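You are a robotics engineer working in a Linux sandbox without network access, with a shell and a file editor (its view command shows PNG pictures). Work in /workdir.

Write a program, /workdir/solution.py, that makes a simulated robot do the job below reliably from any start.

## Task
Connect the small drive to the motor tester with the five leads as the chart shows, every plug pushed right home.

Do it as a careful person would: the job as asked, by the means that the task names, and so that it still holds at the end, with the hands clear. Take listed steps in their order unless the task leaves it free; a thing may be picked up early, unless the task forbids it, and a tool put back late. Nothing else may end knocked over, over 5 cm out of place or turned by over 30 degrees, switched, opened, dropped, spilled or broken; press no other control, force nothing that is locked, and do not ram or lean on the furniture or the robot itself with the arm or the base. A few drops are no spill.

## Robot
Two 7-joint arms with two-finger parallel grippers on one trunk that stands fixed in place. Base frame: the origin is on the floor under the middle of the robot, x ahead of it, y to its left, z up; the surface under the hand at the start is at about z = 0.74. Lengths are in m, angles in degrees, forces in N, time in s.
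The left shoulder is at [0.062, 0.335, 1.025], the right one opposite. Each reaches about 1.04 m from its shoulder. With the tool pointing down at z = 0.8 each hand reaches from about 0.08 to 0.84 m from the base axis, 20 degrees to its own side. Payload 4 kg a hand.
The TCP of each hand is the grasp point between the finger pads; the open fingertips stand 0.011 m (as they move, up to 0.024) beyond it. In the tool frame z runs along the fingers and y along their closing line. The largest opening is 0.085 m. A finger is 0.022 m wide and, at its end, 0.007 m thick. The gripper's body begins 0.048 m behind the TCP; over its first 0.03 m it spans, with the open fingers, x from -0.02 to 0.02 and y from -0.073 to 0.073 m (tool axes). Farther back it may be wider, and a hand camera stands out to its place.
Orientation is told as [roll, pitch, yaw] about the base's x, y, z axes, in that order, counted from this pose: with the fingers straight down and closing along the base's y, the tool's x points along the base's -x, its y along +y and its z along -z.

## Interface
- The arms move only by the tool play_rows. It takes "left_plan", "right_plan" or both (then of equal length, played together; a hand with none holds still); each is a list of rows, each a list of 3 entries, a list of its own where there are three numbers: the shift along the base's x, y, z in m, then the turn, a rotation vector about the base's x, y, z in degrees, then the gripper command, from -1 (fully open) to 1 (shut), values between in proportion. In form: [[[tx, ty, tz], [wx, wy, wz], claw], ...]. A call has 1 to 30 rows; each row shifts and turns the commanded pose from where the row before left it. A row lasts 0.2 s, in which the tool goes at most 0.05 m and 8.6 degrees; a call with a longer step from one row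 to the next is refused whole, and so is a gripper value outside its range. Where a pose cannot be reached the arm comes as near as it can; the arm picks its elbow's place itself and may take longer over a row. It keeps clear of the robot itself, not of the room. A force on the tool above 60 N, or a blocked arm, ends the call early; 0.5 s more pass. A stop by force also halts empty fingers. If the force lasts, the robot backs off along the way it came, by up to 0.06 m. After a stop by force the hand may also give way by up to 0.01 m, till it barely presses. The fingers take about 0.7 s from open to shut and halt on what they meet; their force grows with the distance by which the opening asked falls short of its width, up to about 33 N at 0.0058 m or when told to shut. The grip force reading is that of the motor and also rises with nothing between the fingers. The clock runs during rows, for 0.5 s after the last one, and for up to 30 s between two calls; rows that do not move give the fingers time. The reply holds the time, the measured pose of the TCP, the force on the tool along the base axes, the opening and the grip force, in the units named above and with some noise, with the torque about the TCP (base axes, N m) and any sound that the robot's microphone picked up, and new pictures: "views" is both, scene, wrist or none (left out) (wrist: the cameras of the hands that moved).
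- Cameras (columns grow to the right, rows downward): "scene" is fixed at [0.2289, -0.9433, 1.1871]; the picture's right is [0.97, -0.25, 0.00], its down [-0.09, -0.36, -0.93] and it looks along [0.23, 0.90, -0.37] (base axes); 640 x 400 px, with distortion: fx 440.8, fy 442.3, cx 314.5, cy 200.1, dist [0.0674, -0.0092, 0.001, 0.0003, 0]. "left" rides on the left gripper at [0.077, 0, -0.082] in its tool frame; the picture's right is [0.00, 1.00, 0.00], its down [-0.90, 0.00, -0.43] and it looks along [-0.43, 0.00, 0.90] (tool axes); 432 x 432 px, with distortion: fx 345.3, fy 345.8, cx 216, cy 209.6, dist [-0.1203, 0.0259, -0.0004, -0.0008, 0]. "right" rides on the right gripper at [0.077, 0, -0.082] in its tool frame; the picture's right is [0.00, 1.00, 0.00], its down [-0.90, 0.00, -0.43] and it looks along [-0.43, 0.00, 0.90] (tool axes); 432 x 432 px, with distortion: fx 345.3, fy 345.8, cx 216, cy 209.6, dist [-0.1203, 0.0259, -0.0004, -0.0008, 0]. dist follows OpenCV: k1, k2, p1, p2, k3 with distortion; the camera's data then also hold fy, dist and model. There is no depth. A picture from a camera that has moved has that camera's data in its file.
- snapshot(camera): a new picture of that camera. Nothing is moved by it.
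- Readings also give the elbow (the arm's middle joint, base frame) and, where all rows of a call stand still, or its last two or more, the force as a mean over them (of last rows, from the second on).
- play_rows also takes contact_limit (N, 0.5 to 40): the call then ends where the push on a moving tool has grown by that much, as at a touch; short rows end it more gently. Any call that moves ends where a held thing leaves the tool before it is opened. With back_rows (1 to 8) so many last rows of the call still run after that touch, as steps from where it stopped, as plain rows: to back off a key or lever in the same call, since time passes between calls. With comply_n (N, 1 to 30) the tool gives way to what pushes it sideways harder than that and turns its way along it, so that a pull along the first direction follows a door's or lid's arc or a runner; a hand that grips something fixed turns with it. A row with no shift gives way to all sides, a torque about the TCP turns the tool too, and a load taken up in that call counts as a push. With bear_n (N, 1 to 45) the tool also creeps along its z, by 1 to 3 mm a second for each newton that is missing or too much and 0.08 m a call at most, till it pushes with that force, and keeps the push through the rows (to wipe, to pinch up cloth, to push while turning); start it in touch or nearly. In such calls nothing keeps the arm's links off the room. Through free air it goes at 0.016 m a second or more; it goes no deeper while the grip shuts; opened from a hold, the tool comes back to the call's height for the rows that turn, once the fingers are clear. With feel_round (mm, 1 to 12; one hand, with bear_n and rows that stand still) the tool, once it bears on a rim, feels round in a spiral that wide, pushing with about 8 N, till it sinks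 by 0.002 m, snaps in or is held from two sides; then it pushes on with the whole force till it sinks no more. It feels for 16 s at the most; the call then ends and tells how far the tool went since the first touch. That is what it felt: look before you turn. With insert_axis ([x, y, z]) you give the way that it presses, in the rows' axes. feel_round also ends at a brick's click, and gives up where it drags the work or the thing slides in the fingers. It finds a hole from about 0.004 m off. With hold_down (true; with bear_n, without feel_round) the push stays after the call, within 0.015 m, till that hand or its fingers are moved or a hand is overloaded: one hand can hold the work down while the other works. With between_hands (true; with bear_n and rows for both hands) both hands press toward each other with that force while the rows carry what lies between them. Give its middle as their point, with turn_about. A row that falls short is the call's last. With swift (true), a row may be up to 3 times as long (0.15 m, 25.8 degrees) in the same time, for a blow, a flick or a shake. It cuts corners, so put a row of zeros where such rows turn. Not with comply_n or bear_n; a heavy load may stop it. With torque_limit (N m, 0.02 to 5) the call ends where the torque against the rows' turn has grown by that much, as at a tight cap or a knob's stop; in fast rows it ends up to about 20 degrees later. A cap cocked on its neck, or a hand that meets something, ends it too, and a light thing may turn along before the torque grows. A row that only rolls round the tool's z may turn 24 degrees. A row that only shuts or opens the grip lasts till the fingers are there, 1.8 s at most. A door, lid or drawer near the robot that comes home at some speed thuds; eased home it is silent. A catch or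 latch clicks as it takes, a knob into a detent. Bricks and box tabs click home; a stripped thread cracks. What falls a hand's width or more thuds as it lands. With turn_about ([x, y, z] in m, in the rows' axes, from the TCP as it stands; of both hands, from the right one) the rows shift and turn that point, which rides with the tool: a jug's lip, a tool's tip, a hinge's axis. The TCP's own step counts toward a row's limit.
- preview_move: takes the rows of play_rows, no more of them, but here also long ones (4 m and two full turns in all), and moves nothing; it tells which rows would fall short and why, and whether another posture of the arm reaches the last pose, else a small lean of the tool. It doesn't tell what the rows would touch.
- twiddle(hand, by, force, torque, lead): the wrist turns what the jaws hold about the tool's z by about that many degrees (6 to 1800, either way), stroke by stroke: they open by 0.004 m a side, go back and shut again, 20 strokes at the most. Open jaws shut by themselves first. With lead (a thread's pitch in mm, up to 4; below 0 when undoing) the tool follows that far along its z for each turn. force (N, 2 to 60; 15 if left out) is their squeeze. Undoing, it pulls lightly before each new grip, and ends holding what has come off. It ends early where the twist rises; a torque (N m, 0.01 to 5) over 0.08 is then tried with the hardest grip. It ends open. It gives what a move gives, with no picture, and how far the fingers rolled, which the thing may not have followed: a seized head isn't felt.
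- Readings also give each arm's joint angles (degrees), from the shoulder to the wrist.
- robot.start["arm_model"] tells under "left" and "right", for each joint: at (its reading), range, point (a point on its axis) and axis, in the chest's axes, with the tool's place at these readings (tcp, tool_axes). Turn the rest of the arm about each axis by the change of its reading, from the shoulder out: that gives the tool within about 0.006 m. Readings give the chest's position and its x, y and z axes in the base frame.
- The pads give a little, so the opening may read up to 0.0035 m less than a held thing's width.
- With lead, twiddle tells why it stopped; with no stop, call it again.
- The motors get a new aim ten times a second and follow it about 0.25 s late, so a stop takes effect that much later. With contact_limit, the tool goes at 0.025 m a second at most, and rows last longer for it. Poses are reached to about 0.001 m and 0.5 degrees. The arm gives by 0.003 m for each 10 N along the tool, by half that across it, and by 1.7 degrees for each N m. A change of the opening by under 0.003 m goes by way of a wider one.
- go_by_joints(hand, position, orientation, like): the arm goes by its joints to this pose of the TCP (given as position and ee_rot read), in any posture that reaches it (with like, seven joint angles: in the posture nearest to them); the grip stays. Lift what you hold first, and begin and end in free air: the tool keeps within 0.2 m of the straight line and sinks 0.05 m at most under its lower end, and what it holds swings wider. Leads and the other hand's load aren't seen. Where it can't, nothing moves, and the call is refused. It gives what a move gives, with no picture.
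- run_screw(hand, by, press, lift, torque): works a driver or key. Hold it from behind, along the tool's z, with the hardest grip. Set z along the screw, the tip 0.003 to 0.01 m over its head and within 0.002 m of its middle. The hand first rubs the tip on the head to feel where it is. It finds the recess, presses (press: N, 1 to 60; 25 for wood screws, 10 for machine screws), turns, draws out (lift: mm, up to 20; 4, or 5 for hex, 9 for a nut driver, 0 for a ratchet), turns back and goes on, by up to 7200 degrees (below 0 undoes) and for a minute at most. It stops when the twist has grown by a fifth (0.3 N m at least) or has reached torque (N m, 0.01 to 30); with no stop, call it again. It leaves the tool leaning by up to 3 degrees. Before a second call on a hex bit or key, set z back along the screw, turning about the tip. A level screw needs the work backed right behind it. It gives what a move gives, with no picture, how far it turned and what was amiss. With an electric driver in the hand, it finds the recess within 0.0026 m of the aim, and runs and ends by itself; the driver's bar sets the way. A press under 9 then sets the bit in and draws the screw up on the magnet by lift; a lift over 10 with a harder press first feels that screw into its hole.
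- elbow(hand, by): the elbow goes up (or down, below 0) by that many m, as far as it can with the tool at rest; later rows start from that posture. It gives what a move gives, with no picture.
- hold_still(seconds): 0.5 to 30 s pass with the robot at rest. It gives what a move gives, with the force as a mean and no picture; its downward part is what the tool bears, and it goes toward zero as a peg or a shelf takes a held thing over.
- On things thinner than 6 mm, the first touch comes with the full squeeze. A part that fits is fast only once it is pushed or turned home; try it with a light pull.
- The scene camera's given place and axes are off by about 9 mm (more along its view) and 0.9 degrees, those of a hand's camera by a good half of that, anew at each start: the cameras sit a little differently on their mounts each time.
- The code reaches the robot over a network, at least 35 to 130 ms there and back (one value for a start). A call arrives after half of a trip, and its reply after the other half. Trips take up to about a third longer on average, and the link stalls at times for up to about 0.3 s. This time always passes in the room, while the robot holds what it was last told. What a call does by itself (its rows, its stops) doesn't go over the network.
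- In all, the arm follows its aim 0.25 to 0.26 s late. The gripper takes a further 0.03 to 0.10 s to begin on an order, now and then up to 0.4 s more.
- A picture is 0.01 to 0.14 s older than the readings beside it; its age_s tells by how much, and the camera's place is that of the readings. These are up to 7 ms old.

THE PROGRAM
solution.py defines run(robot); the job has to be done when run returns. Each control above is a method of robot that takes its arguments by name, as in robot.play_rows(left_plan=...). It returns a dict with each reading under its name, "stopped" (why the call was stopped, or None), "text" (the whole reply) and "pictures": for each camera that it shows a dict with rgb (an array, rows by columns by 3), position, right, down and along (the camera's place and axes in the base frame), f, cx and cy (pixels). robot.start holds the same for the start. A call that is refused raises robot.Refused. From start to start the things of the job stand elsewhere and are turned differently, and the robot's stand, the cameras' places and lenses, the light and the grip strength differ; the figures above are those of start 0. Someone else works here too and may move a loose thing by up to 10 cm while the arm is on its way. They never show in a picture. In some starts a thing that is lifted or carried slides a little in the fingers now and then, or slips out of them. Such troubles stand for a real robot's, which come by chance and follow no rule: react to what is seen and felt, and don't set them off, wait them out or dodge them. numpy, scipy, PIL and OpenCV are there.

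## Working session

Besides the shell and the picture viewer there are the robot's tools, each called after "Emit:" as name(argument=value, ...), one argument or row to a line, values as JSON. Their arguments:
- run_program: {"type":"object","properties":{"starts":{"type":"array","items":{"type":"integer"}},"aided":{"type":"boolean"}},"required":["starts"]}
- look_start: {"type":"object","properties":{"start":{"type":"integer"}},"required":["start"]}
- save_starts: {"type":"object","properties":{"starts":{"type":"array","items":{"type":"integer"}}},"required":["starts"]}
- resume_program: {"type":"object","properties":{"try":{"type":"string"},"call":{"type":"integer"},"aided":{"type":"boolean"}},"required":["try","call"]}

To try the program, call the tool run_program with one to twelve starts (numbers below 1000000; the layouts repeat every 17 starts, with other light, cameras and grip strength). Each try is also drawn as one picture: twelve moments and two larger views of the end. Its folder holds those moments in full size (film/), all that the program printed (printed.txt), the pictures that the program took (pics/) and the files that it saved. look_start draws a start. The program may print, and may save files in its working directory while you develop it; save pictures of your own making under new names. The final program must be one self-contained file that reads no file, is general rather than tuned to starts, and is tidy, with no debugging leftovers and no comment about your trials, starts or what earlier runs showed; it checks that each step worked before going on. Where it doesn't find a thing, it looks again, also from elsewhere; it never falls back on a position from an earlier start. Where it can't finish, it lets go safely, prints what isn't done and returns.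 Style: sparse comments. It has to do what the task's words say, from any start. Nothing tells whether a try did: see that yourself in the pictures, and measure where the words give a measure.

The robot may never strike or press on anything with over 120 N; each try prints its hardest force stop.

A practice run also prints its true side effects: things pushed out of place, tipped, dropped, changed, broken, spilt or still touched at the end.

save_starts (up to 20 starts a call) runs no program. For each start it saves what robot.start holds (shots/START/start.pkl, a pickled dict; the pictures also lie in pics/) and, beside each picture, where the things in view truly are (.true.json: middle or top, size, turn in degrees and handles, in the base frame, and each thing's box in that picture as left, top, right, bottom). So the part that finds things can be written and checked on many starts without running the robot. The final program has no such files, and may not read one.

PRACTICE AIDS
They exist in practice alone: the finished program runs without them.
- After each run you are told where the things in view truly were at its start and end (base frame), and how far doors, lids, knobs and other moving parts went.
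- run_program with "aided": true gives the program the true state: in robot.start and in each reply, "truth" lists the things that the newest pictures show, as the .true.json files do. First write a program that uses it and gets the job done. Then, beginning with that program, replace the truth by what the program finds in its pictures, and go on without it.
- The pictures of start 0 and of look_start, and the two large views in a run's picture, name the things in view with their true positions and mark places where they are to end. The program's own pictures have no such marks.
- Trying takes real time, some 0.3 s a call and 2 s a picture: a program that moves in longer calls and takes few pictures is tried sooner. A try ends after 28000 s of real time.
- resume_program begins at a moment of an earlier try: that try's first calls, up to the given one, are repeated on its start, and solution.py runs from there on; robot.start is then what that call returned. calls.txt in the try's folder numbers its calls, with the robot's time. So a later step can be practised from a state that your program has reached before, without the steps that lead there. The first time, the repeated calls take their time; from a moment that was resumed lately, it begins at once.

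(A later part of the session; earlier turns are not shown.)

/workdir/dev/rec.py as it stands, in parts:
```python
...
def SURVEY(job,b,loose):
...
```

Emit:
run_program(
  starts=[0,7],
  aided=true,
)

```text
start 0: the program ran to its end; ended at 563 s after 300 calls; force stops 0; side effects: none; picture: runs/008_start0/film.png
truly, at the start (base frame, m): blue lead middle [0.313, 0.021, 0.743]; blue plug middle [0.313, 0.303, 0.747], turned 0.0 degrees; blue plug middle [0.314, -0.261, 0.747], turned -180.0 degrees; white lead middle [0.408, -0.173, 0.743]; white plug middle [0.368, 0.104, 0.747], turned 9.0 degrees; white plug middle [0.456, -0.448, 0.747], turned -169.0 degrees; red lead middle [0.46, -0.193, 0.743]; red plug middle [0.42, 0.087, 0.747], turned 6.0 degrees; red plug middle [0.501, -0.472, 0.747], turned -173.0 degrees; green lead middle [0.427, -0.073, 0.743]; green plug middle [0.394, 0.206, 0.747], turned 4.0 degrees; green plug middle [0.495, -0.346, 0.748], turned -159.0 degrees; yellow lead middle [0.482, 0.014, 0.744]; yellow plug middle [0.511, 0.294, 0.747], turned -5.0 degrees; yellow plug middle [0.416, -0.258, 0.752], turned 156.0 degrees; wiring chart middle [0.843, -0.1, 0.963], turned -90.0 degrees
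truly, at the end (base frame, m): blue lead middle [0.409, -0.073, 0.766]; blue plug middle [0.546, 0.05, 0.796], turned -90.0 degrees; blue plug middle [0.546, -0.205, 0.796], turned -90.0 degrees; white lead middle [0.433, -0.159, 0.765]; white plug middle [0.543, -0.04, 0.795], turned -90.0 degrees; white plug middle [0.543, -0.339, 0.796], turned -92.0 degrees; red lead middle [0.441, -0.065, 0.77]; red plug middle [0.546, 0.14, 0.796], turned -90.0 degrees; red plug middle [0.546, -0.25, 0.796], turned -90.0 degrees; green lead middle [0.408, -0.106, 0.763]; green plug middle [0.546, 0.005, 0.796], turned -90.0 degrees; green plug middle [0.546, -0.16, 0.796], turned -90.0 degrees; yellow lead middle [0.44, -0.093, 0.767]; yellow plug middle [0.546, 0.095, 0.796], turned -89.0 degrees; yellow plug middle [0.546, -0.295, 0.796], turned -90.0 degrees
2566
SURVEY 14 edge 0.316 missing [('red', 0)]  
SURVEY 15 edge 0.316 missing []  
next ('red', 0) [0.428  0.0531 0.7475] 84 10.173971311857882
inspect 0.9987922 [0.8857142857142857, 0.6549295774647887] (0.14363636363636365, 0.4628099173553719) [err [ 0.1 -0.6  1.9] dyaw -0.1 pitch 4.5 tilt 90]
SURVEY 16 edge 0.316 missing [('red', 0)]  
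SURVEY 17 edge 0.316 missing []  
next ('red', 0) [0.428  0.0541 0.7475] 84 10.17368248017846
drag ('red', 0) [0.428  0.0541 0.7475] cost 3.819968491522013 [0.4293 0.0007 0.7695] 0 0.11284522209637647 [ 0.  -0.1  0. ]
SURVEY 18 edge 0.316 missing []  
next ('red', 0) [ 0.449  -0.0019  0.7475] 36 0.19560499179758706
inspect 1.4859414 [0.9214285714285714, 0.762589928057554] (0.18, 0.0) [err [ 0.5 -0.4  1.1] dyaw 0.2 pitch 5.4 tilt 90]
SURVEY 19 edge 0.316 missing [('red', 0)]  
SURVEY 20 edge 0.316 missing [('red', 0)]  
SURVEY 21 edge 0.316 missing []  
next ('red', 0) [ 0.479  -0.0219  0.7475] 10 0.07334997924425057
inspect 1.3770096 [1.0, 0.8642857142857143] (0.2927272727272727, 0.0) [err [0.8 0.1 1.7] dyaw 0.8 pitch 5.5 tilt 90]
hold 0.8676470588235294 was [ 0.0036  0.     -0.0218] 5.5342964379571695 [err [ 0.3 -0.2  0.3] dyaw 0.3 pitch -0.2 tilt 98] now [err [ 3.2  0.2 -2.1] dyaw 0.2 pitch -7.8 tilt 98]
depth 0.003054292549651875
depth 0.016134563635232746
short -0.003108401734308607
check red 0 0.6714285714285714 [ 0.0007 -0.0002 -0.0002] [err [ 0.9 -0.1  1. ] dyaw 0.2 pitch -0.0 tilt 90]
check yellow 0 0.6834532374100719 [ 0.0005 -0.0005 -0.0002] [err [ 0.9 -0.4  1. ] dyaw -0.5 pitch -0.0 tilt 90]
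check green 0 0.6857142857142857 [ 0.0003 -0.0001 -0.0001] [err [ 0.8 -0.   1.1] dyaw -0.0 pitch 0.1 tilt 91]
check blue 0 0.6857142857142857 [ 0.0006 -0.0002 -0.0001] [err [ 1.  -0.1  1.1] dyaw 0.1 pitch 0.0 tilt 90]
check white 0 0.7669172932330827 [-0.0011 -0.0005 -0.0016] [err [ 0.  -0.3  0.7] dyaw -0.3 pitch 0.4 tilt 92]
check red 1 0.6857142857142857 [ 0.0008  0.0001 -0.0001] [err [0.4 0.2 0.6] dyaw -0.0 pitch -0.0 tilt 90]
check yellow 1 0.6834532374100719 [ 0.0009  0.0001 -0.0002] [err [0.7 0.2 0.5] dyaw 0.0 pitch -0.1 tilt 90]
check green 1 0.6808510638297872 [ 0.0006 -0.0002 -0.0002] [err [-0.1 -0.1  0.5] dyaw 0.3 pitch 0.1 tilt 90]
check blue 1 0.6857142857142857 [ 0.0007 -0.     -0.0001] [err [0.1 0.1 0.6] dyaw 0.2 pitch 0.1 tilt 90]
check white 1 0.6466165413533834 [-0.0004  0.0009 -0.0013] [err [-0.   0.  -0.6] dyaw 2.1 pitch 0.8 tilt 90]
All five leads are connected as the chart shows, and every plug is home.

start 7: the program ran to its end; ended at 1514 s after 742 calls; force stops 1, the hardest at 64 N; side effects: hookup white lead is still touched; hookup white b does not stay where it was left; picture: runs/008_start7/film.png
truly, at the start (base frame, m): blue lead middle [0.402, -0.092, 0.743]; blue plug middle [0.404, 0.19, 0.747], turned 0.0 degrees; blue plug middle [0.399, -0.374, 0.747], turned 180.0 degrees; white lead middle [0.381, 0.002, 0.743]; white plug middle [0.375, 0.281, 0.747], turned 1.0 degrees; white plug middle [0.386, -0.278, 0.747], turned -179.0 degrees; red lead middle [0.584, 0.013, 0.743]; red plug middle [0.557, 0.294, 0.747], turned 6.0 degrees; red plug middle [0.611, -0.268, 0.747], turned -174.0 degrees; green lead middle [0.623, -0.16, 0.743]; green plug middle [0.622, 0.122, 0.747], turned 0.0 degrees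; green plug middle [0.625, -0.442, 0.747], turned -180.0 degrees; yellow lead middle [0.64, -0.069, 0.743]; yellow plug middle [0.63, 0.213, 0.747], turned 2.0 degrees; yellow plug middle [0.65, -0.351, 0.747], turned -178.0 degrees
truly, at the end (base frame, m): blue lead middle [0.507, -0.069, 0.771]; blue plug middle [0.646, 0.05, 0.796], turned -90.0 degrees; blue plug middle [0.645, -0.205, 0.796], turned -90.0 degrees; white lead middle [0.47, 0.191, 1.133]; white plug middle [0.495, 0.169, 1.012], turned -113.0 degrees; white plug middle [0.429, 0.188, 0.966], turned -36.0 degrees; red lead middle [0.536, -0.063, 0.771]; red plug middle [0.645, 0.14, 0.796], turned -90.0 degrees; red plug middle [0.643, -0.25, 0.796], turned -89.0 degrees; green lead middle [0.501, -0.074, 0.767]; green plug middle [0.646, 0.005, 0.796], turned -90.0 degrees; green plug middle [0.646, -0.16, 0.796], turned -90.0 degrees; yellow lead middle [0.535, -0.099, 0.769]; yellow plug middle [0.645, 0.095, 0.796], turned -89.0 degrees; yellow plug middle [0.644, -0.294, 0.796], turned -91.0 degrees
0.08476657395144946 [-0.0676 -0.0181  0.    ]
SURVEY 52 edge 0.316 missing [] BAD [(('white', 0), array([ 0.6437, -0.062 ,  0.7477]))]
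drag ('white', 0) [ 0.6437 -0.062   0.7477] cost 2.180800475280663 [ 0.5701 -0.0677  0.7697] 0 0.08476657395144946 [-0.0866 -0.05    0.    ]
SURVEY 53 edge 0.316 missing [] BAD [(('white', 0), array([ 0.6437, -0.06  ,  0.7477]))]
drag ('white', 0) [ 0.6437 -0.06    0.7477] cost 6.035260691761216 [ 0.5917 -0.0708  0.7697] 0 0.08476657395144946 [-0.07  0.    0.  ]
SURVEY 54 edge 0.316 missing [] BAD [(('white', 0), array([ 0.6437, -0.059 ,  0.7477]))]
drag ('white', 0) [ 0.6437 -0.059   0.7477] cost 3.645836601145368 [ 0.5577 -0.0852  0.7697] 0 0.08476657395144946 [-0.1256 -0.0336  0.    ]
SURVEY 55 edge 0.316 missing [] BAD [(('white', 0), array([ 0.5407, -0.029 ,  0.7477]))]
next ('white', 0) [ 0.5407 -0.029   0.7477] -154 102.49813445782186
SURVEY 56 edge 0.316 missing [] BAD [(('white', 0), array([0.5837, 0.478 , 0.7477]))]
next ('white', 0) [0.5837 0.478  0.7477] 74 101.76518880058917
SURVEY 57 edge 0.316 missing [('white', 0)]  
SURVEY 58 edge 0.316 missing [] BAD [(('white', 0), array([0.6777, 0.539 , 0.7477]))]
next ('white', 0) [0.6777 0.539  0.7477] 36 102.7716873476392
SURVEY 59 edge 0.316 missing [] BAD [(('white', 0), array([0.4777, 0.311 , 0.7477]))]
next ('white', 0) [0.4777 0.311  0.7477] -116 108.45329294574263
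SURVEY 60 edge 0.316 missing [] BAD [(('white', 0), array([0.6047, 0.494 , 0.7477]))]
next ('white', 0) [0.6047 0.494  0.7477] 34 109.24674403200444
SURVEY 61 edge 0.316 missing [] BAD [(('white', 0), array([0.6297, 0.483 , 0.7477]))]
next ('white', 0) [0.6297 0.483  0.7477] 80 109.19811894934391
SURVEY 62 edge 0.316 missing [] BAD [(('white', 0), array([0.6257, 0.496 , 0.7477]))]
next ('white', 0) [0.6257 0.496  0.7477] 64 115.92124384088243
SURVEY 63 edge 0.316 missing [] BAD [(('white', 0), array([0.6277, 0.487 , 0.7477]))]
next ('white', 0) [0.6277 0.487  0.7477] 74 115.90597057119612
SURVEY 64 edge 0.316 missing [] BAD [(('white', 0), array([0.6317, 0.47  , 0.7477]))]
next ('white', 0) [0.6317 0.47   0.7477] 80 115.87708785125757
SURVEY 65 edge 0.316 missing [] BAD [(('white', 0), array([0.6147, 0.503 , 0.7477]))]
next ('white', 0) [0.6147 0.503  0.7477] 18 122.8446651877243
SURVEY 66 edge 0.316 missing [] BAD [(('white', 0), array([0.6337, 0.479 , 0.7477]))]
next ('white', 0) [0.6337 0.479  0.7477] 80 122.78861422306068
Not finished: too many attempts failed. Not plugged in: white at the tester.
```

```bash
cd /workdir; cut -c1-210 runs/008_start0/printed.txt | head -75; echo; cut -c1-210 runs/008_start7/printed.txt | head -120
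```

```text
SURVEY 1 edge 0.316 missing []  
solution.py:647: RuntimeWarning: divide by zero encountered in scalar divide
  chain[i + 1] = chain[i] + offset * min(1, link / norm(offset))
drag ('blue', 0) [0.313  0.3001 0.7475] cost 0.3100000059604645 [0.313  0.2561 0.7695] 0 0.11284522209637647 [ 0.02   -0.0346  0.    ]
SURVEY 2 edge 0.316 missing []  
drag ('green', 1) [ 0.494  -0.3419  0.7475] cost 1.6365425420850808 [ 0.4744 -0.2916  0.7695] 0 0.11284522209637647 [-0.1545 -0.0414  0.    ]
SURVEY 3 edge 0.316 missing []  
drag ('blue', 1) [ 0.297  -0.2869  0.7475] cost 2.4207926678657534 [ 0.3074 -0.1636  0.7695] 0 0.11284522209637647 [-0.0181  0.0676  0.    ]
SURVEY 4 edge 0.316 missing []  
next ('yellow', 0) [0.511  0.2841 0.7475] 84 0.3757847397765473
inspect 1.4997063 [1.0, 0.9357142857142857] (0.0, 0.0) [err [ 0.  -0.7  1.1] dyaw 0.4 pitch 4.6 tilt 90]
hold 0.8805970149253731 was [ 0.0043 -0.     -0.0173] 4.63858981449236 [err [0.7 0.2 0.5] dyaw 0.0 pitch -0.2 tilt 95] now [err [ 3.9  0.4 -2.2] dyaw 0.2 pitch -4.9 tilt 95]
depth 0.003176137754918549
depth 0.015809967183144622
short -0.0028984072723943245
SURVEY 5 edge 0.316 missing []  
next ('yellow', 1) [ 0.345  -0.2949  0.7475] -134 0.5736121291321647
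inspect 1.5 [0.9928571428571429, 0.9130434782608695] (0.22545454545454546, 0.0) [err [ 0.7 -0.7  0.6] dyaw 0.4 pitch 6.5 tilt 90]
hold 0.8507462686567164 was [ 0.0041 -0.     -0.0207] 6.539031799147939 [err [ 1.  -0.4 -0.2] dyaw -5.7 pitch 0.2 tilt 96] now [err [ 2.  -0.6 -1.8] dyaw -5.9 pitch -5.4 tilt 96]
depth 0.006978241966937217
short -0.0020194562678482776
SURVEY 6 edge 0.316 missing []  
next ('green', 0) [0.399  0.1621 0.7475] 84 0.8411846135872041
inspect 1.5 [1.0, 0.6] (0.0, 0.0) [err [ 0.1 -0.6  0.8] dyaw 0.6 pitch 4.7 tilt 90]
hold 0.8805970149253731 was [ 0.0035 -0.     -0.0192] 4.725056521521145 [err [ 0.8 -0.  -0.1] dyaw 0.0 pitch -0.1 tilt 95] now [err [ 3.4  0.  -1.5] dyaw 0.2 pitch -5.0 tilt 95]
depth 0.006812372183832684
short -0.0026485720139532085
SURVEY 7 edge 0.316 missing []  
next ('green', 1) [ 0.369  -0.3859  0.7475] -58 0.6100547528316826
inspect 1.5 [0.9496402877697842, 0.6388888888888888] (0.31636363636363635, 0.0) [err [ 0.4 -0.3 -0.7] dyaw -0.1 pitch 6.4 tilt 88]
hold 0.8769230769230769 was [ 0.0046  0.     -0.0222] 6.403186045029208 [err [ 0.6 -0.5 -0.3] dyaw -0.1 pitch -0.1 tilt 95] now [err [ 1.  -0.6 -0.3] dyaw -0.2 pitch -4.1 tilt 95]
depth 0.00728568227656846
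short -0.001805219280660724
SURVEY 8 edge 0.316 missing []  
next ('white', 0) [0.368  0.0661 0.7475] 72 0.9760274856712859
inspect 1.5 [0.9926470588235294, 0.8194444444444444] (0.0, 0.0) [err [ 0.1 -0.7  1.3] dyaw 0.3 pitch 6.2 tilt 90]
SURVEY 9 edge 0.316 missing []  
next ('white', 0) [0.361  0.0881 0.7475] 84 1.0162907918180495
inspect 1.5 [0.9927007299270073, 0.8194444444444444] (0.0, 0.0) [err [-0.2 -0.1  0.4] dyaw -0.0 pitch 6.7 tilt 90]
hold 0.890625 was [ 0.004   0.     -0.0173] 6.697466221530863 [err [ 0.2 -0.1 -0.1] dyaw 0.2 pitch -0.0 tilt 97] now [err [ 4.1 -0.1 -2.9] dyaw 0.6 pitch -7.5 tilt 97]
depth 0.005352787278411226
short -0.003463583346558498
SURVEY 10 edge 0.316 missing []  
next ('white', 1) [ 0.375  -0.4369  0.7475] -74 0.4357091800842955
inspect 1.4991212 [0.9411764705882353, 0.7816901408450704] (0.06181818181818182, 0.0) [err [ 0.4 -0.4  0.3] dyaw -0.1 pitch 6.5 tilt 90]
hold 0.71875 was [ 0.003   0.     -0.0221] 6.502629830645475 [err [ 0.1  0.4 -0.8] dyaw 0.2 pitch 0.2 tilt 96] now [err [ 2.1  0.2 -3.2] dyaw 0.0 pitch -6.2 tilt 96]
depth 0.0027296866518129966
depth 0.011373576805976282
short -0.002307876987142925
SURVEY 11 edge 0.316 missing []  
next ('red', 1) [ 0.435  -0.4799  0.7475] -54 0.7120580424296634
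inspect 1.4998667 [1.0, 0.8652482269503546] (0.0, 0.0) [err [ 0.3 -0.3  0.6] dyaw 0.3 pitch 5.1 tilt 90]
hold 0.7910447761194029 was [ 0.0039  0.     -0.0165] 5.072250220730679 [err [ 0.1 -0.1 -0.3] dyaw 0.0 pitch -0.0 tilt 95] now [err [ 1.4 -0.4 -2.2] dyaw 0.0 pitch -5.6 tilt 95]
depth 0.007077117213804913
short -0.0022127471006914874
SURVEY 12 edge 0.316 missing [('red', 0)]  
next ('blue', 0) [0.352  0.3281 0.7475] 72 1.2224387464268396
inspect 1.5 [1.0, 0.5928571428571429] (0.0, 0.0) [err [ 0.3 -0.2  1.6] dyaw -0.2 pitch 5.2 tilt 90]
hold 0.8656716417910447 was [ 0.0038  0.     -0.0173] 5.180882951512407 [err [-0.3 -0.1  1.4] dyaw -0.2 pitch 0.2 tilt 95] now [err [ 2.6  0.2 -0.6] dyaw 0.1 pitch -5.2 tilt 95]
depth 0.002608490244546426
depth 0.015812623936861548
short -0.002495736035190505
SURVEY 13 edge 0.316 missing [('red', 0)]  
next ('blue', 1) [ 0.295  -0.2399  0.7475] -64 -0.07677612557904379
inspect 1.4700375 [1.0, 0.5683453237410072] (0.0, 0.0) [err [ 0.8 -0.2 -0.2] dyaw 0.2 pitch 5.2 tilt 90]
hold 0.7846153846153846 was [ 0.0049 -0.     -0.0185] 5.224059596082301 [err [ 0.3 -0.5 -0.8] dyaw -0.1 pitch -0.2 tilt 96] now [err [ 0.3 -0.6 -0.5] dyaw -0.2 pitch -3.9 tilt 96]
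depth 0.006138789372988879
short -0.0011438417182122566
SURVEY 14 edge 0.316 missing [('red', 0)]  
SURVEY 15 edge 0.316 missing []  
next ('red', 0) [0.428  0.0531 0.7475] 84 10.173971311857882
inspect 0.9987922 [0.8857142857142857, 0.6549295774647887] (0.14363636363636365, 0.4628099173553719) [err [ 0.1 -0.6  1.9] dyaw -0.1 pitch 4.5 tilt 90]
SURVEY 16 edge 0.316 missing [('red', 0)]  
SURVEY 17 edge 0.316 missing []  
next ('red', 0) [0.428  0.0541 0.7475] 84 10.17368248017846

SURVEY 1 edge 0.316 missing []  
drag ('red', 1) [ 0.6097 -0.263   0.7477] cost 1.115839522778988 [ 0.597  -0.1802  0.7697] 0 0.08476657395144946 [-0.1256  0.0336  0.    ]
SURVEY 2 edge 0.316 missing []  
drag ('green', 0) [0.6217 0.118  0.7477] cost 1.6581618407368661 [0.6225 0.0441 0.7697] 0 0.08476657395144946 [-0.1545  0.0414  0.    ]
SURVEY 3 edge 0.316 missing []  
drag ('green', 1) [ 0.6197 -0.371   0.7477] cost 0.5511567838024348 [ 0.6078 -0.3287  0.7697] 0 0.08476657395144946 [-0.1  0.   0. ]
SURVEY 4 edge 0.316 missing []  
drag ('yellow', 0) [0.6307 0.21   0.7477] cost 0.5507816822559107 [0.6309 0.166  0.7697] 0 0.08476657395144946 [-0.0707  0.0707  0.    ]
SURVEY 5 edge 0.316 missing []  
drag ('yellow', 1) [ 0.6467 -0.27    0.7477] cost 1.6299106323719026 [ 0.6341 -0.2169  0.7695] -8 0.08476657395144946 [-0.1131  0.1131  0.    ]
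SURVEY 6 edge 0.316 missing []  
next ('red', 0) [0.5527 0.309  0.7477] 60 0.5929725510621286
inspect 1.5 [1.0, 0.8785714285714286] (0.0, 0.0) [err [ 1.3 -0.1  0.9] dyaw -0.4 pitch 4.6 tilt 90]
hold 0.7714285714285715 was [ 0.0044  0.     -0.0184] 4.627923047371385 [err [ 0.9 -0.4  0.5] dyaw 0.1 pitch -0.3 tilt 95] now [err [ 2.7  0.1 -1.1] dyaw 0.4 pitch -5.0 tilt 95]
depth 0.0027780129607451356
depth 0.01557864210646287
short -0.0031711554948078147
SURVEY 7 edge 0.316 missing []  
next ('red', 1) [ 0.4937 -0.234   0.7477] -62 -0.571975372282846
inspect 1.4978158 [1.0, 0.8686131386861314] (0.0, 0.0) [err [-0.7 -0.8  1. ] dyaw 0.3 pitch 5.9 tilt 90]
hold 0.7424242424242424 was [ 0.0042  0.     -0.0179] 5.860019719067004 [err [-0.8  0.1  0.4] dyaw 0.2 pitch 0.2 tilt 95] now [err [ 1.6  1.  -2.1] dyaw 0.2 pitch -5.2 tilt 95]
depth 0.0028553610570354005
depth 0.015475756034194692
short -0.0027770702561914495
SURVEY 8 edge 0.316 missing []  
next ('yellow', 0) [0.5817 0.387  0.7477] 92 0.6868866709568021
inspect 1.4989426 [1.0, 0.9290780141843972] (0.0, 0.0) [err [0.2 0.3 2.4] dyaw -0.0 pitch 5.8 tilt 90]
hold 0.8382352941176471 was [ 0.0037  0.     -0.0187] 5.7721663652747255 [err [-0.2  0.1  1.9] dyaw 0.0 pitch -0.0 tilt 96] now [err [ 2.4  0.5 -0.7] dyaw 0.2 pitch -5.0 tilt 96]
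depth 0.007185801671812293
short -0.0026562940533131248
SURVEY 9 edge 0.316 missing []  
drag ('yellow', 1) [ 0.5737 -0.263   0.7477] cost 1.467052647687862 [ 0.5493 -0.2265  0.7697] 0 0.08476657395144946 [-0.0386 -0.0104  0.    ]
SURVEY 10 edge 0.316 missing []  
next ('yellow', 1) [ 0.5277 -0.277   0.7477] -68 -0.4413878658432081
inspect 1.4993181 [1.0, 0.9290780141843972] (0.0018181818181818182, 0.0) [err [ 0.2 -0.4 -0.2] dyaw -0.3 pitch 5.7 tilt 90]
hold 0.7424242424242424 was [ 0.004   0.     -0.0189] 5.673666584884399 [err [ 0.1 -0.3 -0.1] dyaw -5.4 pitch 0.1 tilt 95] now [err [ 1.9  0.5 -1.9] dyaw -5.6 pitch -4.6 tilt 95]
depth 0.0023411780069055033
depth 0.01556918035304072
short -0.002695062187745168
SURVEY 11 edge 0.316 missing []  
next ('green', 1) [ 0.4987 -0.394   0.7477] -94 0.9761083461978908
inspect 1.4999809 [1.0, 0.5915492957746479] (0.0, 0.0) [err [ 0.2 -0.5  0.6] dyaw 0.3 pitch 5.0 tilt 90]
hold 0.7727272727272727 was [ 0.0039 -0.     -0.018 ] 4.974327898362944 [err [-0.5 -0.1 -0. ] dyaw -0.1 pitch -0.1 tilt 95] now [err [ 1.2  0.6 -0.5] dyaw -0.2 pitch -4.4 tilt 95]
depth 0.006328400134469216
short -0.0024621439460614236
SURVEY 12 edge 0.316 missing []  
next ('green', 0) [0.4937 0.198  0.7477] 64 -0.5188843582145494
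inspect 1.5 [1.0, 0.5915492957746479] (0.0, 0.0) [err [-0.  -0.   2.9] dyaw 0.1 pitch 5.7 tilt 90]
hold 0.75 was [ 0.0047  0.     -0.0179] 5.73581727938845 [err [ 0.6 -0.   2.3] dyaw -0.1 pitch -0.1 tilt 96] now [err [ 2.4  0.3 -0.3] dyaw 0.2 pitch -5.3 tilt 96]
depth 0.006541275278700252
short -0.0021570452898418448
SURVEY 13 edge 0.316 missing []  
next ('blue', 0) [0.4037 0.187  0.7477] 90 1.2984499994288874
inspect 1.5 [1.0, 0.5886524822695035] (0.0, 0.0) [err [1.  0.1 0.8] dyaw -0.4 pitch 5.2 tilt 90]
hold 0.7285714285714285 was [ 0.0044 -0.     -0.0182] 5.220455563907454 [err [ 0.9  0.5 -0.1] dyaw 0.0 pitch 0.0 tilt 95] now [err [ 3.1  0.8 -1.4] dyaw 0.5 pitch -5.5 tilt 95]
depth 0.0049456132081224635
short -0.002904343569061125
SURVEY 14 edge 0.316 missing []  
next ('blue', 1) [ 0.3977 -0.351   0.7477] -90 -0.1741558308730644
inspect 1.467947 [1.0, 0.5683453237410072] (0.0, 0.0) [err [ 0.6 -1.   0.7] dyaw -0.1 pitch 5.8 tilt 90]
hold 0.7272727272727273 was [ 0.0039 -0.     -0.018 ] 5.8410310039693805 [err [-0.1 -0.1  0.3] dyaw 0.1 pitch 0.0 tilt 96] now [err [ 1.7  0.4 -1.4] dyaw 0.0 pitch -5.1 tilt 96]
depth 0.0027653580751500584
depth 0.016452142440069654
short -0.0026799856584049896
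SURVEY 15 edge 0.316 missing []  
next ('white', 1) [ 0.3857 -0.278   0.7477] -90 1.3715676894782038
inspect 1.5 [0.8897058823529411, 0.6875] (0.0, 0.0) [err [-1.  -0.7  0.8] dyaw -0.4 pitch 5.9 tilt 90]
hold 0.703125 was [ 0.0042 -0.     -0.0187] 5.853350404617852 [err [-1.2  0.4  0.5] dyaw 0.4 pitch -0.1 tilt 96] now [err [ 1.8  1.4 -2.3] dyaw 0.1 pitch -5.4 tilt 96]
depth 0.006131363757802892
short -0.0029415002564396105
SURVEY 16 edge 0.316 missing []  
next ('white', 0) [0.3847 0.094  0.7477] 96 -0.10764779771158084
inspect 1.5 [1.0, 0.8194444444444444] (0.0, 0.0) [err [0.4 0.2 0.6] dyaw -0.5 pitch 6.2 tilt 90]
hold 0.8412698412698413 was [ 0.0048 -0.     -0.0184] 6.209261669133448 [err [ 1.3 -0.5  0.5] dyaw -0.8 pitch -0.1 tilt 96] now [err [ 3.6 -0.1 -1.2] dyaw -0.2 pitch -5.9 tilt 96]
depth 0.005129098796747852
short -0.002525721365209288
check red 0 0.6785714285714286 [ 0.0006  0.0001 -0.0002] [err [0.7 0.8 1.6] dyaw 0.1 pitch 0.1 tilt 90]
check yellow 0 0.6879432624113475 [ 0.0008  0.     -0.0002] [err [0.9 0.7 1.7] dyaw 0.1 pitch -0.0 tilt 90]
check green 0 0.6857142857142857 [ 0.0009 -0.0002 -0.0001] [err [1.2 0.5 1.7] dyaw 0.1 pitch 0.0 tilt 90]
check blue 0 0.6857142857142857 [ 0.0009 -0.0001 -0.0001] [err [1.1 0.6 1.7] dyaw 0.2 pitch 0.1 tilt 90]
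check white 0 0.5864661654135338 [-0.0043 -0.0003  0.0001] [err [-3.5  0.4  0.9] dyaw -0.1 pitch 0.1 tilt 88]
check red 1 0.6857142857142857 [ 0.0003 -0.0002 -0.0002] [err [-0.4  1.   1.4] dyaw -0.1 pitch 0.1 tilt 91]
check yellow 1 0.6834532374100719 [ 0.0007 -0.0004 -0.    ] [err [0.1 0.7 0.5] dyaw -0.9 pitch 0.1 tilt 90]
check green 1 0.6808510638297872 [ 0.0007 -0.0002 -0.0001] [err [-0.2  1.   0.4] dyaw 0.2 pitch 0.0 tilt 90]
check blue 1 0.6857142857142857 [ 0.0007 -0.0001 -0.0001] [err [-0.1  1.   0.5] dyaw 0.0 pitch 0.1 tilt 90]
check white 1 0.6335877862595419 [-0.0015 -0.0004 -0.0005] [err [-1.5  0.8 -0.9] dyaw 0.1 pitch 0.7 tilt 89]
SURVEY 17 edge 0.316 missing [] BAD [(('white', 0), array([ 0.6407, -0.062 ,  0.7477]))]
drag ('white', 0) [ 0.6407 -0.062   0.7477] cost 0.4570717725157738 [ 0.5968 -0.0633  0.7697] 0 0.08476657395144946 [-0.0606 -0.035   0.    ]
SURVEY 18 edge 0.316 missing [] BAD [(('white', 0), array([ 0.6437, -0.061 ,  0.7477]))]
drag ('white', 0) [ 0.6437 -0.061   0.7477] cost 0.9218645483053263 [ 0.5899 -0.0607  0.7697] 0 0.08476657395144946 [-0.0606 -0.035   0.    ]
SURVEY 19 edge 0.316 missing [] BAD [(('white', 0), array([ 0.6437, -0.061 ,  0.7477]))]
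drag ('white', 0) [ 0.6437 -0.061   0.7477] cost 1.1646798059765584 [ 0.5898 -0.0603  0.7697] 0 0.08476657395144946 [-0.0606 -0.035   0.    ]
SURVEY 20 edge 0.316 missing [] BAD [(('white', 0), array([ 0.6407, -0.06  ,  0.7477]))]
drag ('white', 0) [ 0.6407 -0.06    0.7477] cost 1.2458558499341021 [ 0.5868 -0.0603  0.7697] 0 0.08476657395144946 [-0.0606 -0.035   0.    ]
SURVEY 21 edge 0.316 missing [] BAD [(('white', 0), array([ 0.6437, -0.061 ,  0.7477]))]
drag ('white', 0) [ 0.6437 -0.061   0.7477] cost 0.5160934897307761 [ 0.5998 -0.0597  0.7697] 0 0.08476657395144946 [-0.0606 -0.035   0.    ]
SURVEY 22 edge 0.316 missing [] BAD [(('white', 0), array([ 0.6437, -0.06  ,  0.7477]))]
drag ('white', 0) [ 0.6437 -0.06    0.7477] cost 1.5695495548568728 [ 0.5799 -0.0604  0.7697] 0 0.08476657395144946 [-0.0676 -0.0181  0.    ]
SURVEY 23 edge 0.316 missing [] BAD [(('white', 0), array([ 0.6427, -0.06  ,  0.7477]))]
drag ('white', 0) [ 0.6427 -0.06    0.7477] cost 1.657243190786351 [ 0.5988 -0.0583  0.7697] 0 0.08476657395144946 [-0.0676 -0.0181  0.    ]
SURVEY 24 edge 0.316 missing [] BAD [(('white', 0), array([ 0.6427, -0.06  ,  0.7477]))]
drag ('white', 0) [ 0.6427 -0.06    0.7477] cost 1.1403672123575632 [ 0.5988 -0.0583  0.7697] 0 0.08476657395144946 [-0.0606 -0.035   0.    ]
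SURVEY 25 edge 0.316 missing [] BAD [(('white', 0), array([ 0.6427, -0.06  ,  0.7477]))]
drag ('white', 0) [ 0.6427 -0.06    0.7477] cost 1.5526525679434802 [ 0.5888 -0.0589  0.7697] 0 0.08476657395144946 [-0.0606 -0.035   0.    ]
SURVEY 26 edge 0.316 missing [] BAD [(('white', 0), array([ 0.6427, -0.059 ,  0.7477]))]
drag ('white', 0) [ 0.6427 -0.059   0.7477] cost 2.047581366481813 [ 0.5789 -0.0594  0.7697] 0 0.08476657395144946 [-0.0606 -0.035   0.    ]
SURVEY 27 edge 0.316 missing [] BAD [(('white', 0), array([ 0.6427, -0.059 ,  0.7477]))]
drag ('white', 0) [ 0.6427 -0.059   0.7477] cost 1.4923791220776526 [ 0.5888 -0.0583  0.7697] 0 0.08476657395144946 [-0.0606 -0.035   0.    ]
SURVEY 28 edge 0.316 missing [] BAD [(('white', 0), array([ 0.6417, -0.059 ,  0.7477]))]
drag ('white', 0) [ 0.6417 -0.059   0.7477] cost 2.2106267814423743 [ 0.5978 -0.0573  0.7697] 0 0.08476657395144946 [-0.0606 -0.035   0.    ]
SURVEY 29 edge 0.316 missing [] BAD [(('white', 0), array([ 0.6427, -0.058 ,  0.7477]))]
drag ('white', 0) [ 0.6427 -0.058   0.7477] cost 2.146167755096606 [ 0.5788 -0.0575  0.7697] 0 0.08476657395144946 [-0.0676 -0.0181  0.    ]
SURVEY 30 edge 0.316 missing [] BAD [(('white', 0), array([ 0.6427, -0.058 ,  0.7477]))]
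drag ('white', 0) [ 0.6427 -0.058   0.7477] cost 3.3979128899657693 [ 0.5689 -0.0577  0.7697] 0 0.08476657395144946 [-0.0495 -0.0495  0.    ]
SURVEY 31 edge 0.316 missing [] BAD [(('white', 0), array([ 0.6437, -0.059 ,  0.7477]))]
drag ('white', 0) [ 0.6437 -0.059   0.7477] cost 2.3439563282951976 [ 0.5899 -0.0564  0.7697] 0 0.08476657395144946 [-0.0966 -0.0259  0.    ]
SURVEY 32 edge 0.316 missing []  
drag ('white', 0) [ 0.6247 -0.048   0.7477] cost 2.7975736689618826 [ 0.5812 -0.0539  0.7697] 0 0.08476657395144946 [-0.0676 -0.0181  0.    ]
SURVEY 33 edge 0.316 missing []  
next ('white', 0) [ 0.5607 -0.069   0.7477] 6 24.599937782438875
```

View /workdir/runs/008_start0/film.png

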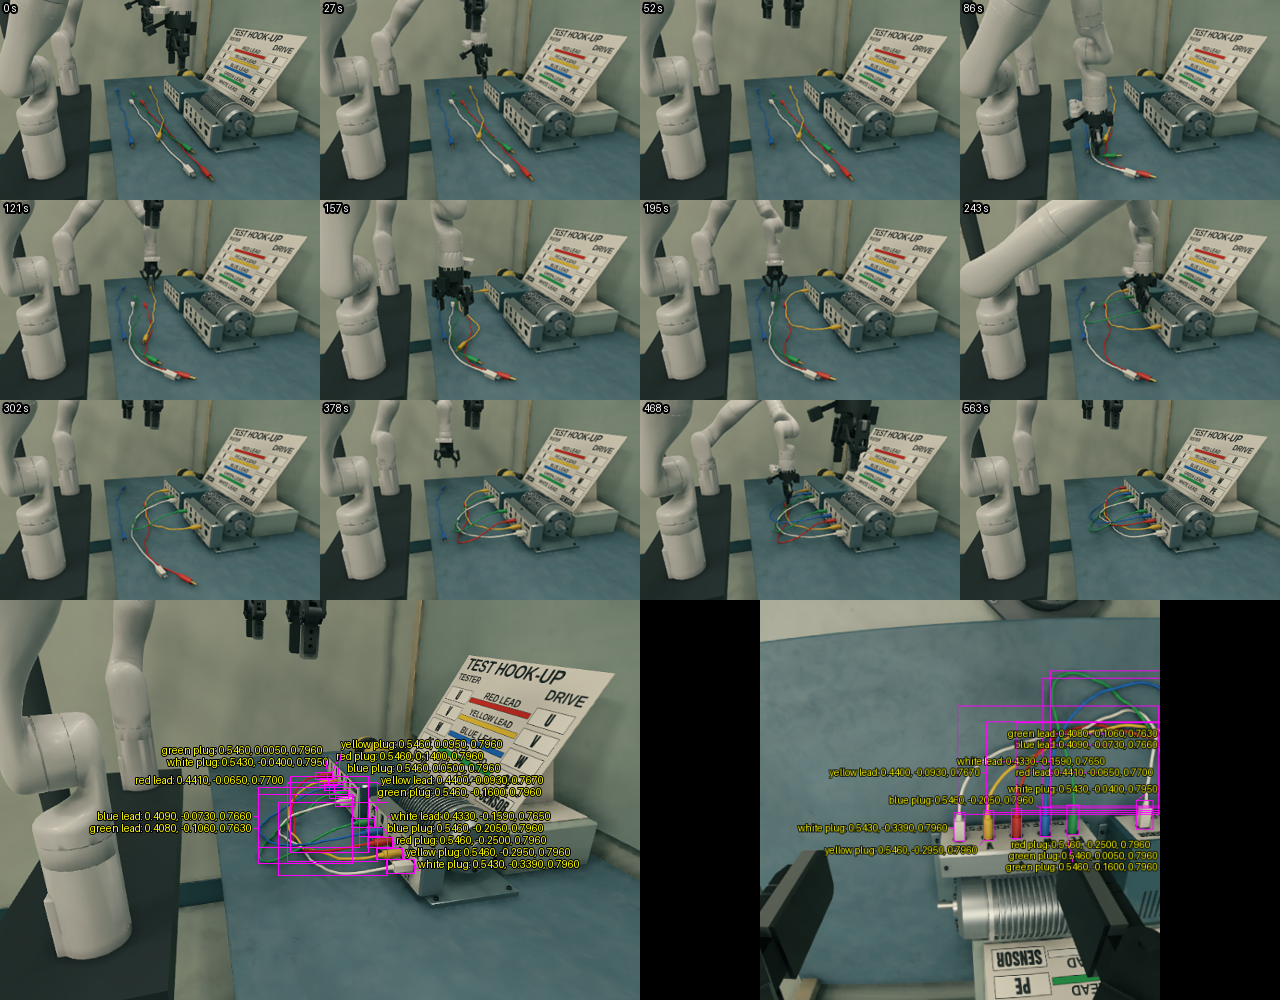

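```bash
cd /workdir && cat > dev/mv.sh <<'E'
# usage: mv.sh run from_survey to_survey
sed -n "/SURVEY $2 /,/SURVEY $3 /p" /workdir/runs/$1/moves.txt | sed -e 's/play_rows //' -e "s/{'views': 'wrist'}/V/" -e "s/'views': 'wrist'/V/" -e "s/'contact_limit': /CL/" -e 's/ hand): the force on the tool changed by as much as was asked[^]"'"'"']*/ touch/' -e 's/stopped in row/row/' -E -e 's/ \[-?[0-9]+(, -?[0-9]+){6}\]//' | cut -c1-${4:-200}
E
sh dev/mv.sh 008_start0 8 10; sh dev/mv.sh 008_start0 18 19; grep -n -B6 -A3 -E "above 60|too high|exceed|force stop|blocked" runs/008_start7/moves.txt | cut -c1-250 | head -30; grep -h -o -E "\[['\"].*" runs/008*/moves.txt | sed -E 's/[0-9.]+/N/g' | sort | uniq -c | sort -rn | cut -c1-250
```

```text
>>> SURVEY 8 edge 0.316 missing []  
>>> next ('white', 0) [0.368  0.0661 0.7475] 72 0.9760274856712859
124 254.6 (5) V l [0.3403, 0.0799, 0.8792] [0.0, 0.1, 72.0] [-0.2, -0.5, -0.8] 0.0849 
125 256.2 (2) V l [0.3982, 0.0616, 0.8807] [0.0, 0.1, 72.0] [0.7, -0.2, -0.8] 0.0849 
>>> inspect 1.5 [0.9926470588235294, 0.8194444444444444] (0.0, 0.0) [err [ 0.1 -0.7  1.3] dyaw 0.3 pitch 6.2 tilt 90]
126 258.5 (2)  l [0.368, 0.0655, 0.8797] [0.1, 0.0, 72.4] [0.1, 0.3, -0.4] 0.0229 
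127 259.7 (1)  l [0.3667, 0.0647, 0.7953] [0.2, 0.0, 72.4] [0.1, -0.2, -0.8] 0.0229 
128 260.8 (1) {CL3} l [0.3671, 0.0651, 0.7852] [-0.4, 0.0, 71.9] [-0.5, -0.3, -0.6] 0.0229 
129 262.6 (1) {CL3} l [0.3691, 0.0642, 0.7666] [0.1, 0.0, 72.4] [0.5, 0.7, 0.8] 0.0229 
130 263.8 (1)  l [0.3692, 0.0644, 0.7664] [0.1, 0.0, 72.4] [-0.3, 0.8, 0.1] 0.0167 
131 265.5 (6)  l [0.368, 0.0645, 0.8797] [0.1, 0.0, 72.4] [0.5, -0.1, 0.3] 0.0 
132 267.1 (1)  l [0.3681, 0.0644, 0.8795] [0.1, 0.0, 72.4] [-0.4, 0.0, 0.2] 0.0228 
133 270.1 (3)  l [0.3697, 0.1398, 1.1515] [-0.2, 2.8, 3.4] [-0.2, -0.6, -0.2] 0.0851 
134 snapshot None (1)  ['taken']
135 snapshot None (1)  ['taken']
>>> SURVEY 9 edge 0.316 missing []  
>>> next ('white', 0) [0.361  0.0881 0.7475] 84 1.0162907918180495
136 274.9 (5) V l [0.333, 0.0961, 0.8791] [0.4, 0.1, 83.7] [0.9, -1.1, 0.7] 0.0851 
137 276.6 (2) V l [0.3911, 0.0902, 0.8796] [-0.1, 0.2, 84.1] [-0.3, 0.9, 0.9] 0.0851 
>>> inspect 1.5 [0.9927007299270073, 0.8194444444444444] (0.0, 0.0) [err [-0.2 -0.1  0.4] dyaw -0.0 pitch 6.7 tilt 90]
138 278.5 (1)  l [0.3613, 0.0865, 0.8796] [-0.2, -0.4, 83.7] [-0.1, -0.2, -0.4] 0.0229 
139 279.9 (1)  l [0.3593, 0.0857, 0.7966] [0.0, 0.1, 84.2] [-0.4, 0.1, -0.4] 0.0229 
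140 281.0 (1) {CL3} l [0.3612, 0.0858, 0.7836] [0.0, 0.1, 84.2] [-0.8, -0.8, -0.6] 0.0229 
141 282.6 (1) {CL3} l [0.361, 0.0865, 0.7645] [0.0, 0.1, 83.7] [-0.5, 0.4, 0.2] 0.0229 
142 284.1 (1)  l [0.3611, 0.0864, 0.7648] [0.0, 0.2, 83.7] [0.3, -0.3, 1.3] 0.0168 
143 285.6 (4)  l [0.3606, 0.0871, 0.8805] [0.0, 0.1, 83.7] [-0.3, -0.9, 0.0] 0.0168 
144 289.1 (11)  l [0.5021, -0.0406, 0.8142] [0.1, -6.7, 0.1] [-0.2, 0.2, -0.5] 0.0173 
145 290.9 (5) {CL4, V} l [0.5167, -0.0392, 0.8136] [0.1, -6.7, 0.2] [-0.5, 0.0, 0.0] 0.0173 
>>> hold 0.890625 was [ 0.004   0.     -0.0173] 6.697466221530863 [err [ 0.2 -0.1 -0.1] dyaw 0.2 pitch -0.0 tilt 97] now [err [ 4.1 -0.1 -2.9] dyaw 0.6 pitch -7.5 tilt 97]
146 291.9 (3) {CL4} l [0.5187, -0.041, 0.8177] [0.0, 0.4, 0.1] [0.3, -0.2, 0.0] 0.0173 
147 293.5 (4) {CL6} l [0.5285, -0.0407, 0.816] [0.2, 1.4, 0.0] [-4.5, 0.5, -2.7] 0.0173 
>>> depth 0.005352787278411226
148 296.1 (6) {CL20} l [0.5399, -0.0399, 0.8149] [0.6, 2.2, -0.4] [-2.0, 1.9, -0.5] 0.0173 ['heard: snap', 'row 10 (left touch']
>>> short -0.003463583346558498
149 297.3 (1)  l [0.54, -0.0399, 0.8149] [0.6, 2.2, -0.4] [0.3, 0.3, 0.3] 0.0261 
150 298.5 (1)  l [0.537, -0.0401, 0.835] [0.6, 2.2, -0.4] [0.3, -0.7, 0.6] 0.0261 
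151 299.5 (1)  l [0.5374, -0.0401, 0.8797] [0.5, 2.2, -0.4] [0.0, -0.1, -0.2] 0.0261 
152 302.3 (2)  l [0.3696, 0.1391, 1.1501] [0.3, 3.0, 3.2] [-0.8, 0.4, 0.4] 0.0853 
153 snapshot None (1)  ['taken']
154 snapshot None (1)  ['taken']
>>> SURVEY 10 edge 0.316 missing []  
>>> SURVEY 18 edge 0.316 missing []  
>>> next ('red', 0) [ 0.449  -0.0019  0.7475] 36 0.19560499179758706
256 484.8 (3) V l [0.4342, 0.0259, 0.8792] [0.1, 0.1, 36.0] [1.7, -0.2, 0.0] 0.0853 
257 486.4 (2) V l [0.4709, -0.0232, 0.88] [-0.1, -0.1, 36.0] [-0.2, -0.3, 0.3] 0.0853 
>>> inspect 1.4859414 [0.9214285714285714, 0.762589928057554] (0.18, 0.0) [err [ 0.5 -0.4  1.1] dyaw 0.2 pitch 5.4 tilt 90]
258 488.4 (1)  l [0.4471, -0.0027, 0.8797] [0.1, 0.0, 31.2] [0.2, 0.8, 0.9] 0.021 
259 490.3 (4)  l [0.4462, -0.0036, 0.8011] [0.1, 0.1, 31.3] [-0.6, -0.7, 0.1] 0.021 
260 491.5 (4) {CL3} l [0.4467, -0.0023, 0.7876] [0.1, 0.1, 31.3] [0.4, 1.0, 1.8] 0.021 
261 493.5 (7) {CL3} l [0.4477, -0.0029, 0.7724] [-0.5, -0.6, 31.4] [1.7, 0.4, 1.8] 0.021 ['row 5 (left touch']
262 494.7 (5)  l [0.4473, -0.003, 0.7753] [-0.3, -0.3, 31.4] [0.4, 0.7, 7.4] 0.0121 
263 496.9 (9)  l [0.4468, -0.0016, 0.8769] [-0.2, -0.2, 31.4] [0.1, 0.2, 0.0] 0.0002 ['heard: thud', 'row 5 (left hand): the held thing left the tool; the commanded pose is now the measured one']
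264 498.1 (1)  l [0.4468, -0.0016, 0.8769] [-0.2, -0.2, 31.4] [-0.6, 0.1, -0.8] 0.0209 
265 500.7 (2)  l [0.3692, 0.1391, 1.1499] [-0.2, 2.9, 2.9] [-0.2, 0.3, 0.1] 0.0847 
266 snapshot None (1)  ['taken']
267 snapshot None (1)  ['taken']
>>> SURVEY 19 edge 0.316 missing [('red', 0)]  
509->>> drag ('white', 0) [ 0.6437 -0.059   0.7477] cost 2.3439563282951976 [ 0.5899 -0.0564  0.7697] 0 0.08476657395144946 [-0.0966 -0.0259  0.    ]
510-394 play_rows 789.3 (4)  l [0.5897, -0.0557, 0.8862] [-0.3, 0.4, 0.4] [0.0, 0.7, -0.5] 0.0 [25, 59, -32, 45, 27, 81, 132] 
511-395 play_rows 791.5 (2)  l [0.5898, -0.0584, 0.7943] [0.1, -0.1, -0.2] [0.4, 0.1, -0.2] 0.0 [25, 65, -31, 52, 30, 70, 130] 
512-396 play_rows 794.2 (5) {'contact_limit': 2.5} l [0.5896, -0.0554, 0.7686] [0.2, -0.1, 0.4] [-1.5, 0.2, 0.2] 0.0 [25, 66, -30, 53, 30, 67, 129] ['stopped in row 10 (left hand): the force on the tool changed by as much as was asked; the commanded 
513-397 play_rows 797.4 (9) {'bear_n': 4} l [0.4967, -0.0806, 0.7641] [0.1, -0.5, 0.5] [4.4, 2.2, 5.0] 0.0 [29, 60, -29, 71, 31, 57, 116] 
514-398 play_rows 799.0 (7)  l [0.4964, -0.0799, 0.877] [0.4, -0.2, 0.4] [3.2, 0.2, -3.1] 0.0 [29, 52, -33, 65, 27, 71, 120] 
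515:399 play_rows 800.5 (6)  l [0.5245, -0.0572, 0.9593] [-10.9, -4.7, 1.4] [0.4, -1.9, 0.2] 0.0846 [18, 42, -38, 71, 22, 64, 126] ['heard: pop', 'stops so far: 1', 'stopped in row 5 (left hand): the arm was blocked; the commanded pose is now the mea
516-400 snapshot None (1)  ['taken']
517-401 snapshot None (1)  ['taken']
518->>> SURVEY 32 edge 0.316 missing []  
--
624->>> drag ('white', 0) [ 0.6417 -0.059   0.7477] cost 2.4259002650105246 [ 0.5678 -0.0578  0.7697] 0 0.08476657395144946 [-0.07  0.    0.  ]
625-479 play_rows 966.7 (5)  l [0.5695, -0.0564, 0.8852] [-0.1, -0.2, 0.0] [0.1, -0.2, -0.1] 0.0 [26, 56, -31, 52, 26, 77, 130] ['stops so far: 1']
626-480 play_rows 968.1 (2)  l [0.5679, -0.0568, 0.7956] [0.0, -0.3, 0.1] [-0.2, -0.6, 0.2] 0.0 [26, 62, -30, 58, 28, 66, 127] ['stops so far: 1']
627-481 play_rows 971.4 (8) {'contact_limit': 2.5} l [0.5675, -0.0592, 0.7648] [-0.2, 0.4, 0.0] [-0.4, -0.2, 0.2] 0.0 [26, 64, -29, 58, 29, 64, 127] ['stops so far: 1']
628-482 play_rows 973.8 (8) {'bear_n': 4} l [0.4993, -0.059, 0.7638] [-0.1, 0.0, 0.1] [2.9, 0.0, 4.9] 0.0 [27, 58, -29, 74, 30, 55, 119] ['stops so far: 1']
629-483 play_rows 975.4 (7)  l [0.4994, -0.0577, 0.8784] [0.0, 0.2, 0.2] [2.7, 1.5, -2.7] 0.0 [26, 50, -32, 68, 26, 69, 122] ['stops so far: 1']
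630:484 play_rows 976.8 (6)  l [0.5325, -0.0482, 0.959] [-14.4, -5.8, 1.6] [20.8, -27.5, -31.6] 0.0785 [14, 40, -38, 76, 20, 58, 128] ['stops so far: 2', 'stopped in row 5 (left hand): the arm was blocked; the commanded pose is now the measured one']
631-485 snapshot None (1)  ['taken']
632-486 snapshot None (1)  ['taken']
633->>> SURVEY 39 edge 0.316 missing [('white', 0)]  
--
781-597 play_rows 1220.4 (2)  r [0.4696, -0.3706, 1.1495] [0.1, 2.9, -3.0] [-0.9, -0.6, -0.1] 0.0854 [-46, 38, -90, 68, 38, 110, 147] ['stops so far: 2']
782-598 play_rows 1223.5 (2)  l [0.5403, -0.0672, 0.8863] [-0.1, 0.0, 0.2] [0.1, -0.7, 0.6] 0.0 [29, 53, -26, 57, 22, 74, 128] ['stops so far: 2']
783-599 play_rows 1225.0 (1)  l [0.5402, -0.0714, 0.7943] [0.0, 0.1, 0.2] [-0.6, 0.3, 0.6] 0.0 [29, 59, -25, 62, 24, 64, 126] ['stops so far: 2']
784-600 play_rows 1228.3 (6) {'contact_limit': 2.5} l [0.5405, -0.0707, 0.7656] [-0.1, 0.0, 0.2] [-0.2, -0.8, 0.0] 0.0 [29, 62, -24, 63, 25, 60, 126] ['stops so far: 2']
785-601 play_rows 1231.5 (11) {'bear_n': 4} l [0.4686, -0.0519, 0.7735] [-1.5, -2.7, 0.8] [32.7, -11.4, 7.3] 0.0 [30, 52, -23, 85, 27, 46, 116] ['stops so far: 2']
786-602 play_rows 1233.1 (5)  l [0.4676, -0.0511, 0.8647] [-1.7, -2.9, 1.2] [33.2, -13.6, -13.5] 0.0 [28, 44, -27, 81, 24, 57, 118] ['heard: pop', 'stops so far: 2']
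787:603 play_rows 1234.4 (5)  l [0.5006, -0.0443, 0.9263] [-8.0, -7.4, 3.9] [0.5, -6.8, 2.3] 0.0854 [23, 38, -30, 81, 22, 55, 120] ['stops so far: 3', 'stopped in row 4 (left hand): the arm was blocked; the commanded pose is now the measured one']
788-604 play_rows 1235.8 (2)  r [0.4688, -0.3383, 1.1507] [0.0, 2.9, -3.1] [0.3, -0.2, 0.9] 0.0854 [-42, 37, -89, 68, 37, 109, 144] ['stops so far: 3']
    212 ['stops so far: N']
    174 ['taken']
     31 ['stops so far: N, the hardest at N N']
      9 ['stopped in row N (left hand): the force on the tool changed by as much as was asked; the commanded pose now li']
      8 ['stops so far: N', 'stopped in row N (left hand): the force on the tool changed by as much as was asked; the commanded pose now li']
      7 ['stopped in row N (left hand): the force on the tool changed by as much as was asked; the commanded pose now l']
      6 ['stopped in row N (right hand): the force on the tool changed by as much as was asked; the commanded pose now l']
      6 ['heard: snap', 'stopped in row N (right hand): the force on the tool changed by as much as was asked; the commanded pose now l']
      5 ['stopped in row N (right hand): the force on the tool changed by as much as was asked; the commanded pose now ']
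      5 ['heard: snap', 'stopped in row N (left hand): the force on the tool changed by as much as was asked; the commanded pose now li']
      5 ['heard: snap', 'stopped in row N (left hand): the force on the tool changed by as much as was asked; the commanded pose now l']
      4 ['stops so far: N', 'stopped in row N (right hand): the force on the tool changed by as much as was asked; the commanded pose now l']
      4 ['stops so far: N', 'stopped in row N (left hand): the arm was blocked; the commanded pose is now the measured one']
      4 ['heard: snap', 'stopped in row N (right hand): the force on the tool changed by as much as was asked; the commanded pose now ']
      3 ['stops so far: N', 'stopped in row N (left hand): the force on the tool changed by as much as was asked; the commanded pose now l']
      3 ['heard: snap', 'stops so far: N', 'stopped in row N (left hand): the force on the tool changed by as much as was asked; the commanded pose now li']
      2 ['the right tool went since the first touch: [N, N, -N]', 'stopped in row N (right hand): it sank and bears again, or is held from two sides; the commanded pose is now t']
      2 ['the right tool went since the first touch: [N, -N, -N]', 'stopped in row N (right hand): it sank and bears again, or is held from two sides; the commanded pose is now t']
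      2 ['the left tool went since the first touch: [N, N, -N]', 'stopped in row N (left hand): it sank and bears again, or is held from two sides; the commanded pose is now th']
      2 ['the left tool went since the first touch: [N, -N, -N]', 'stopped in row N (left hand): it sank and bears again, or is held from two sides; the commanded pose is now th']
      2 ['heard: pop', 'stops so far: N']
      1 ['the left tool went since the first touch: [N, N, -N]', 'stops so far: N', 'stopped in row N (left hand): it sank and bears again, or is held from two sides; the commanded pose is now th']
      1 ['the left tool went since the first touch: [N, -N, N]', 'stops so far: N', 'stopped in row N (left hand): it sank and bears again, or is held from two sides; the commanded pose is now th']
      1 ['the left tool went since the first touch: [N, -N, -N]', 'stops so far: N', 'stopped in row N (left hand): it sank and bears again, or is held from two sides; the commanded pose is now th']
      1 ['heard: thud', 'stopped in row N (left hand): the held thing left the tool; the commanded pose is now the measured one']
      1 ['heard: snap', 'stops so far: N', 'stopped in row N (right hand): the force on the tool changed by as much as was asked; the commanded pose now l']
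      1 ['heard: pop, pop', 'stops so far: N']
      1 ['heard: pop', 'stops so far: N, the hardest at N N', 'stopped in row N (left hand): the force on the tool passed its limit at N N (the readings are from after the ']
      1 ['heard: pop', 'stops so far: N', 'stopped in row N (left hand): the arm was blocked; the commanded pose is now the measured one']
```

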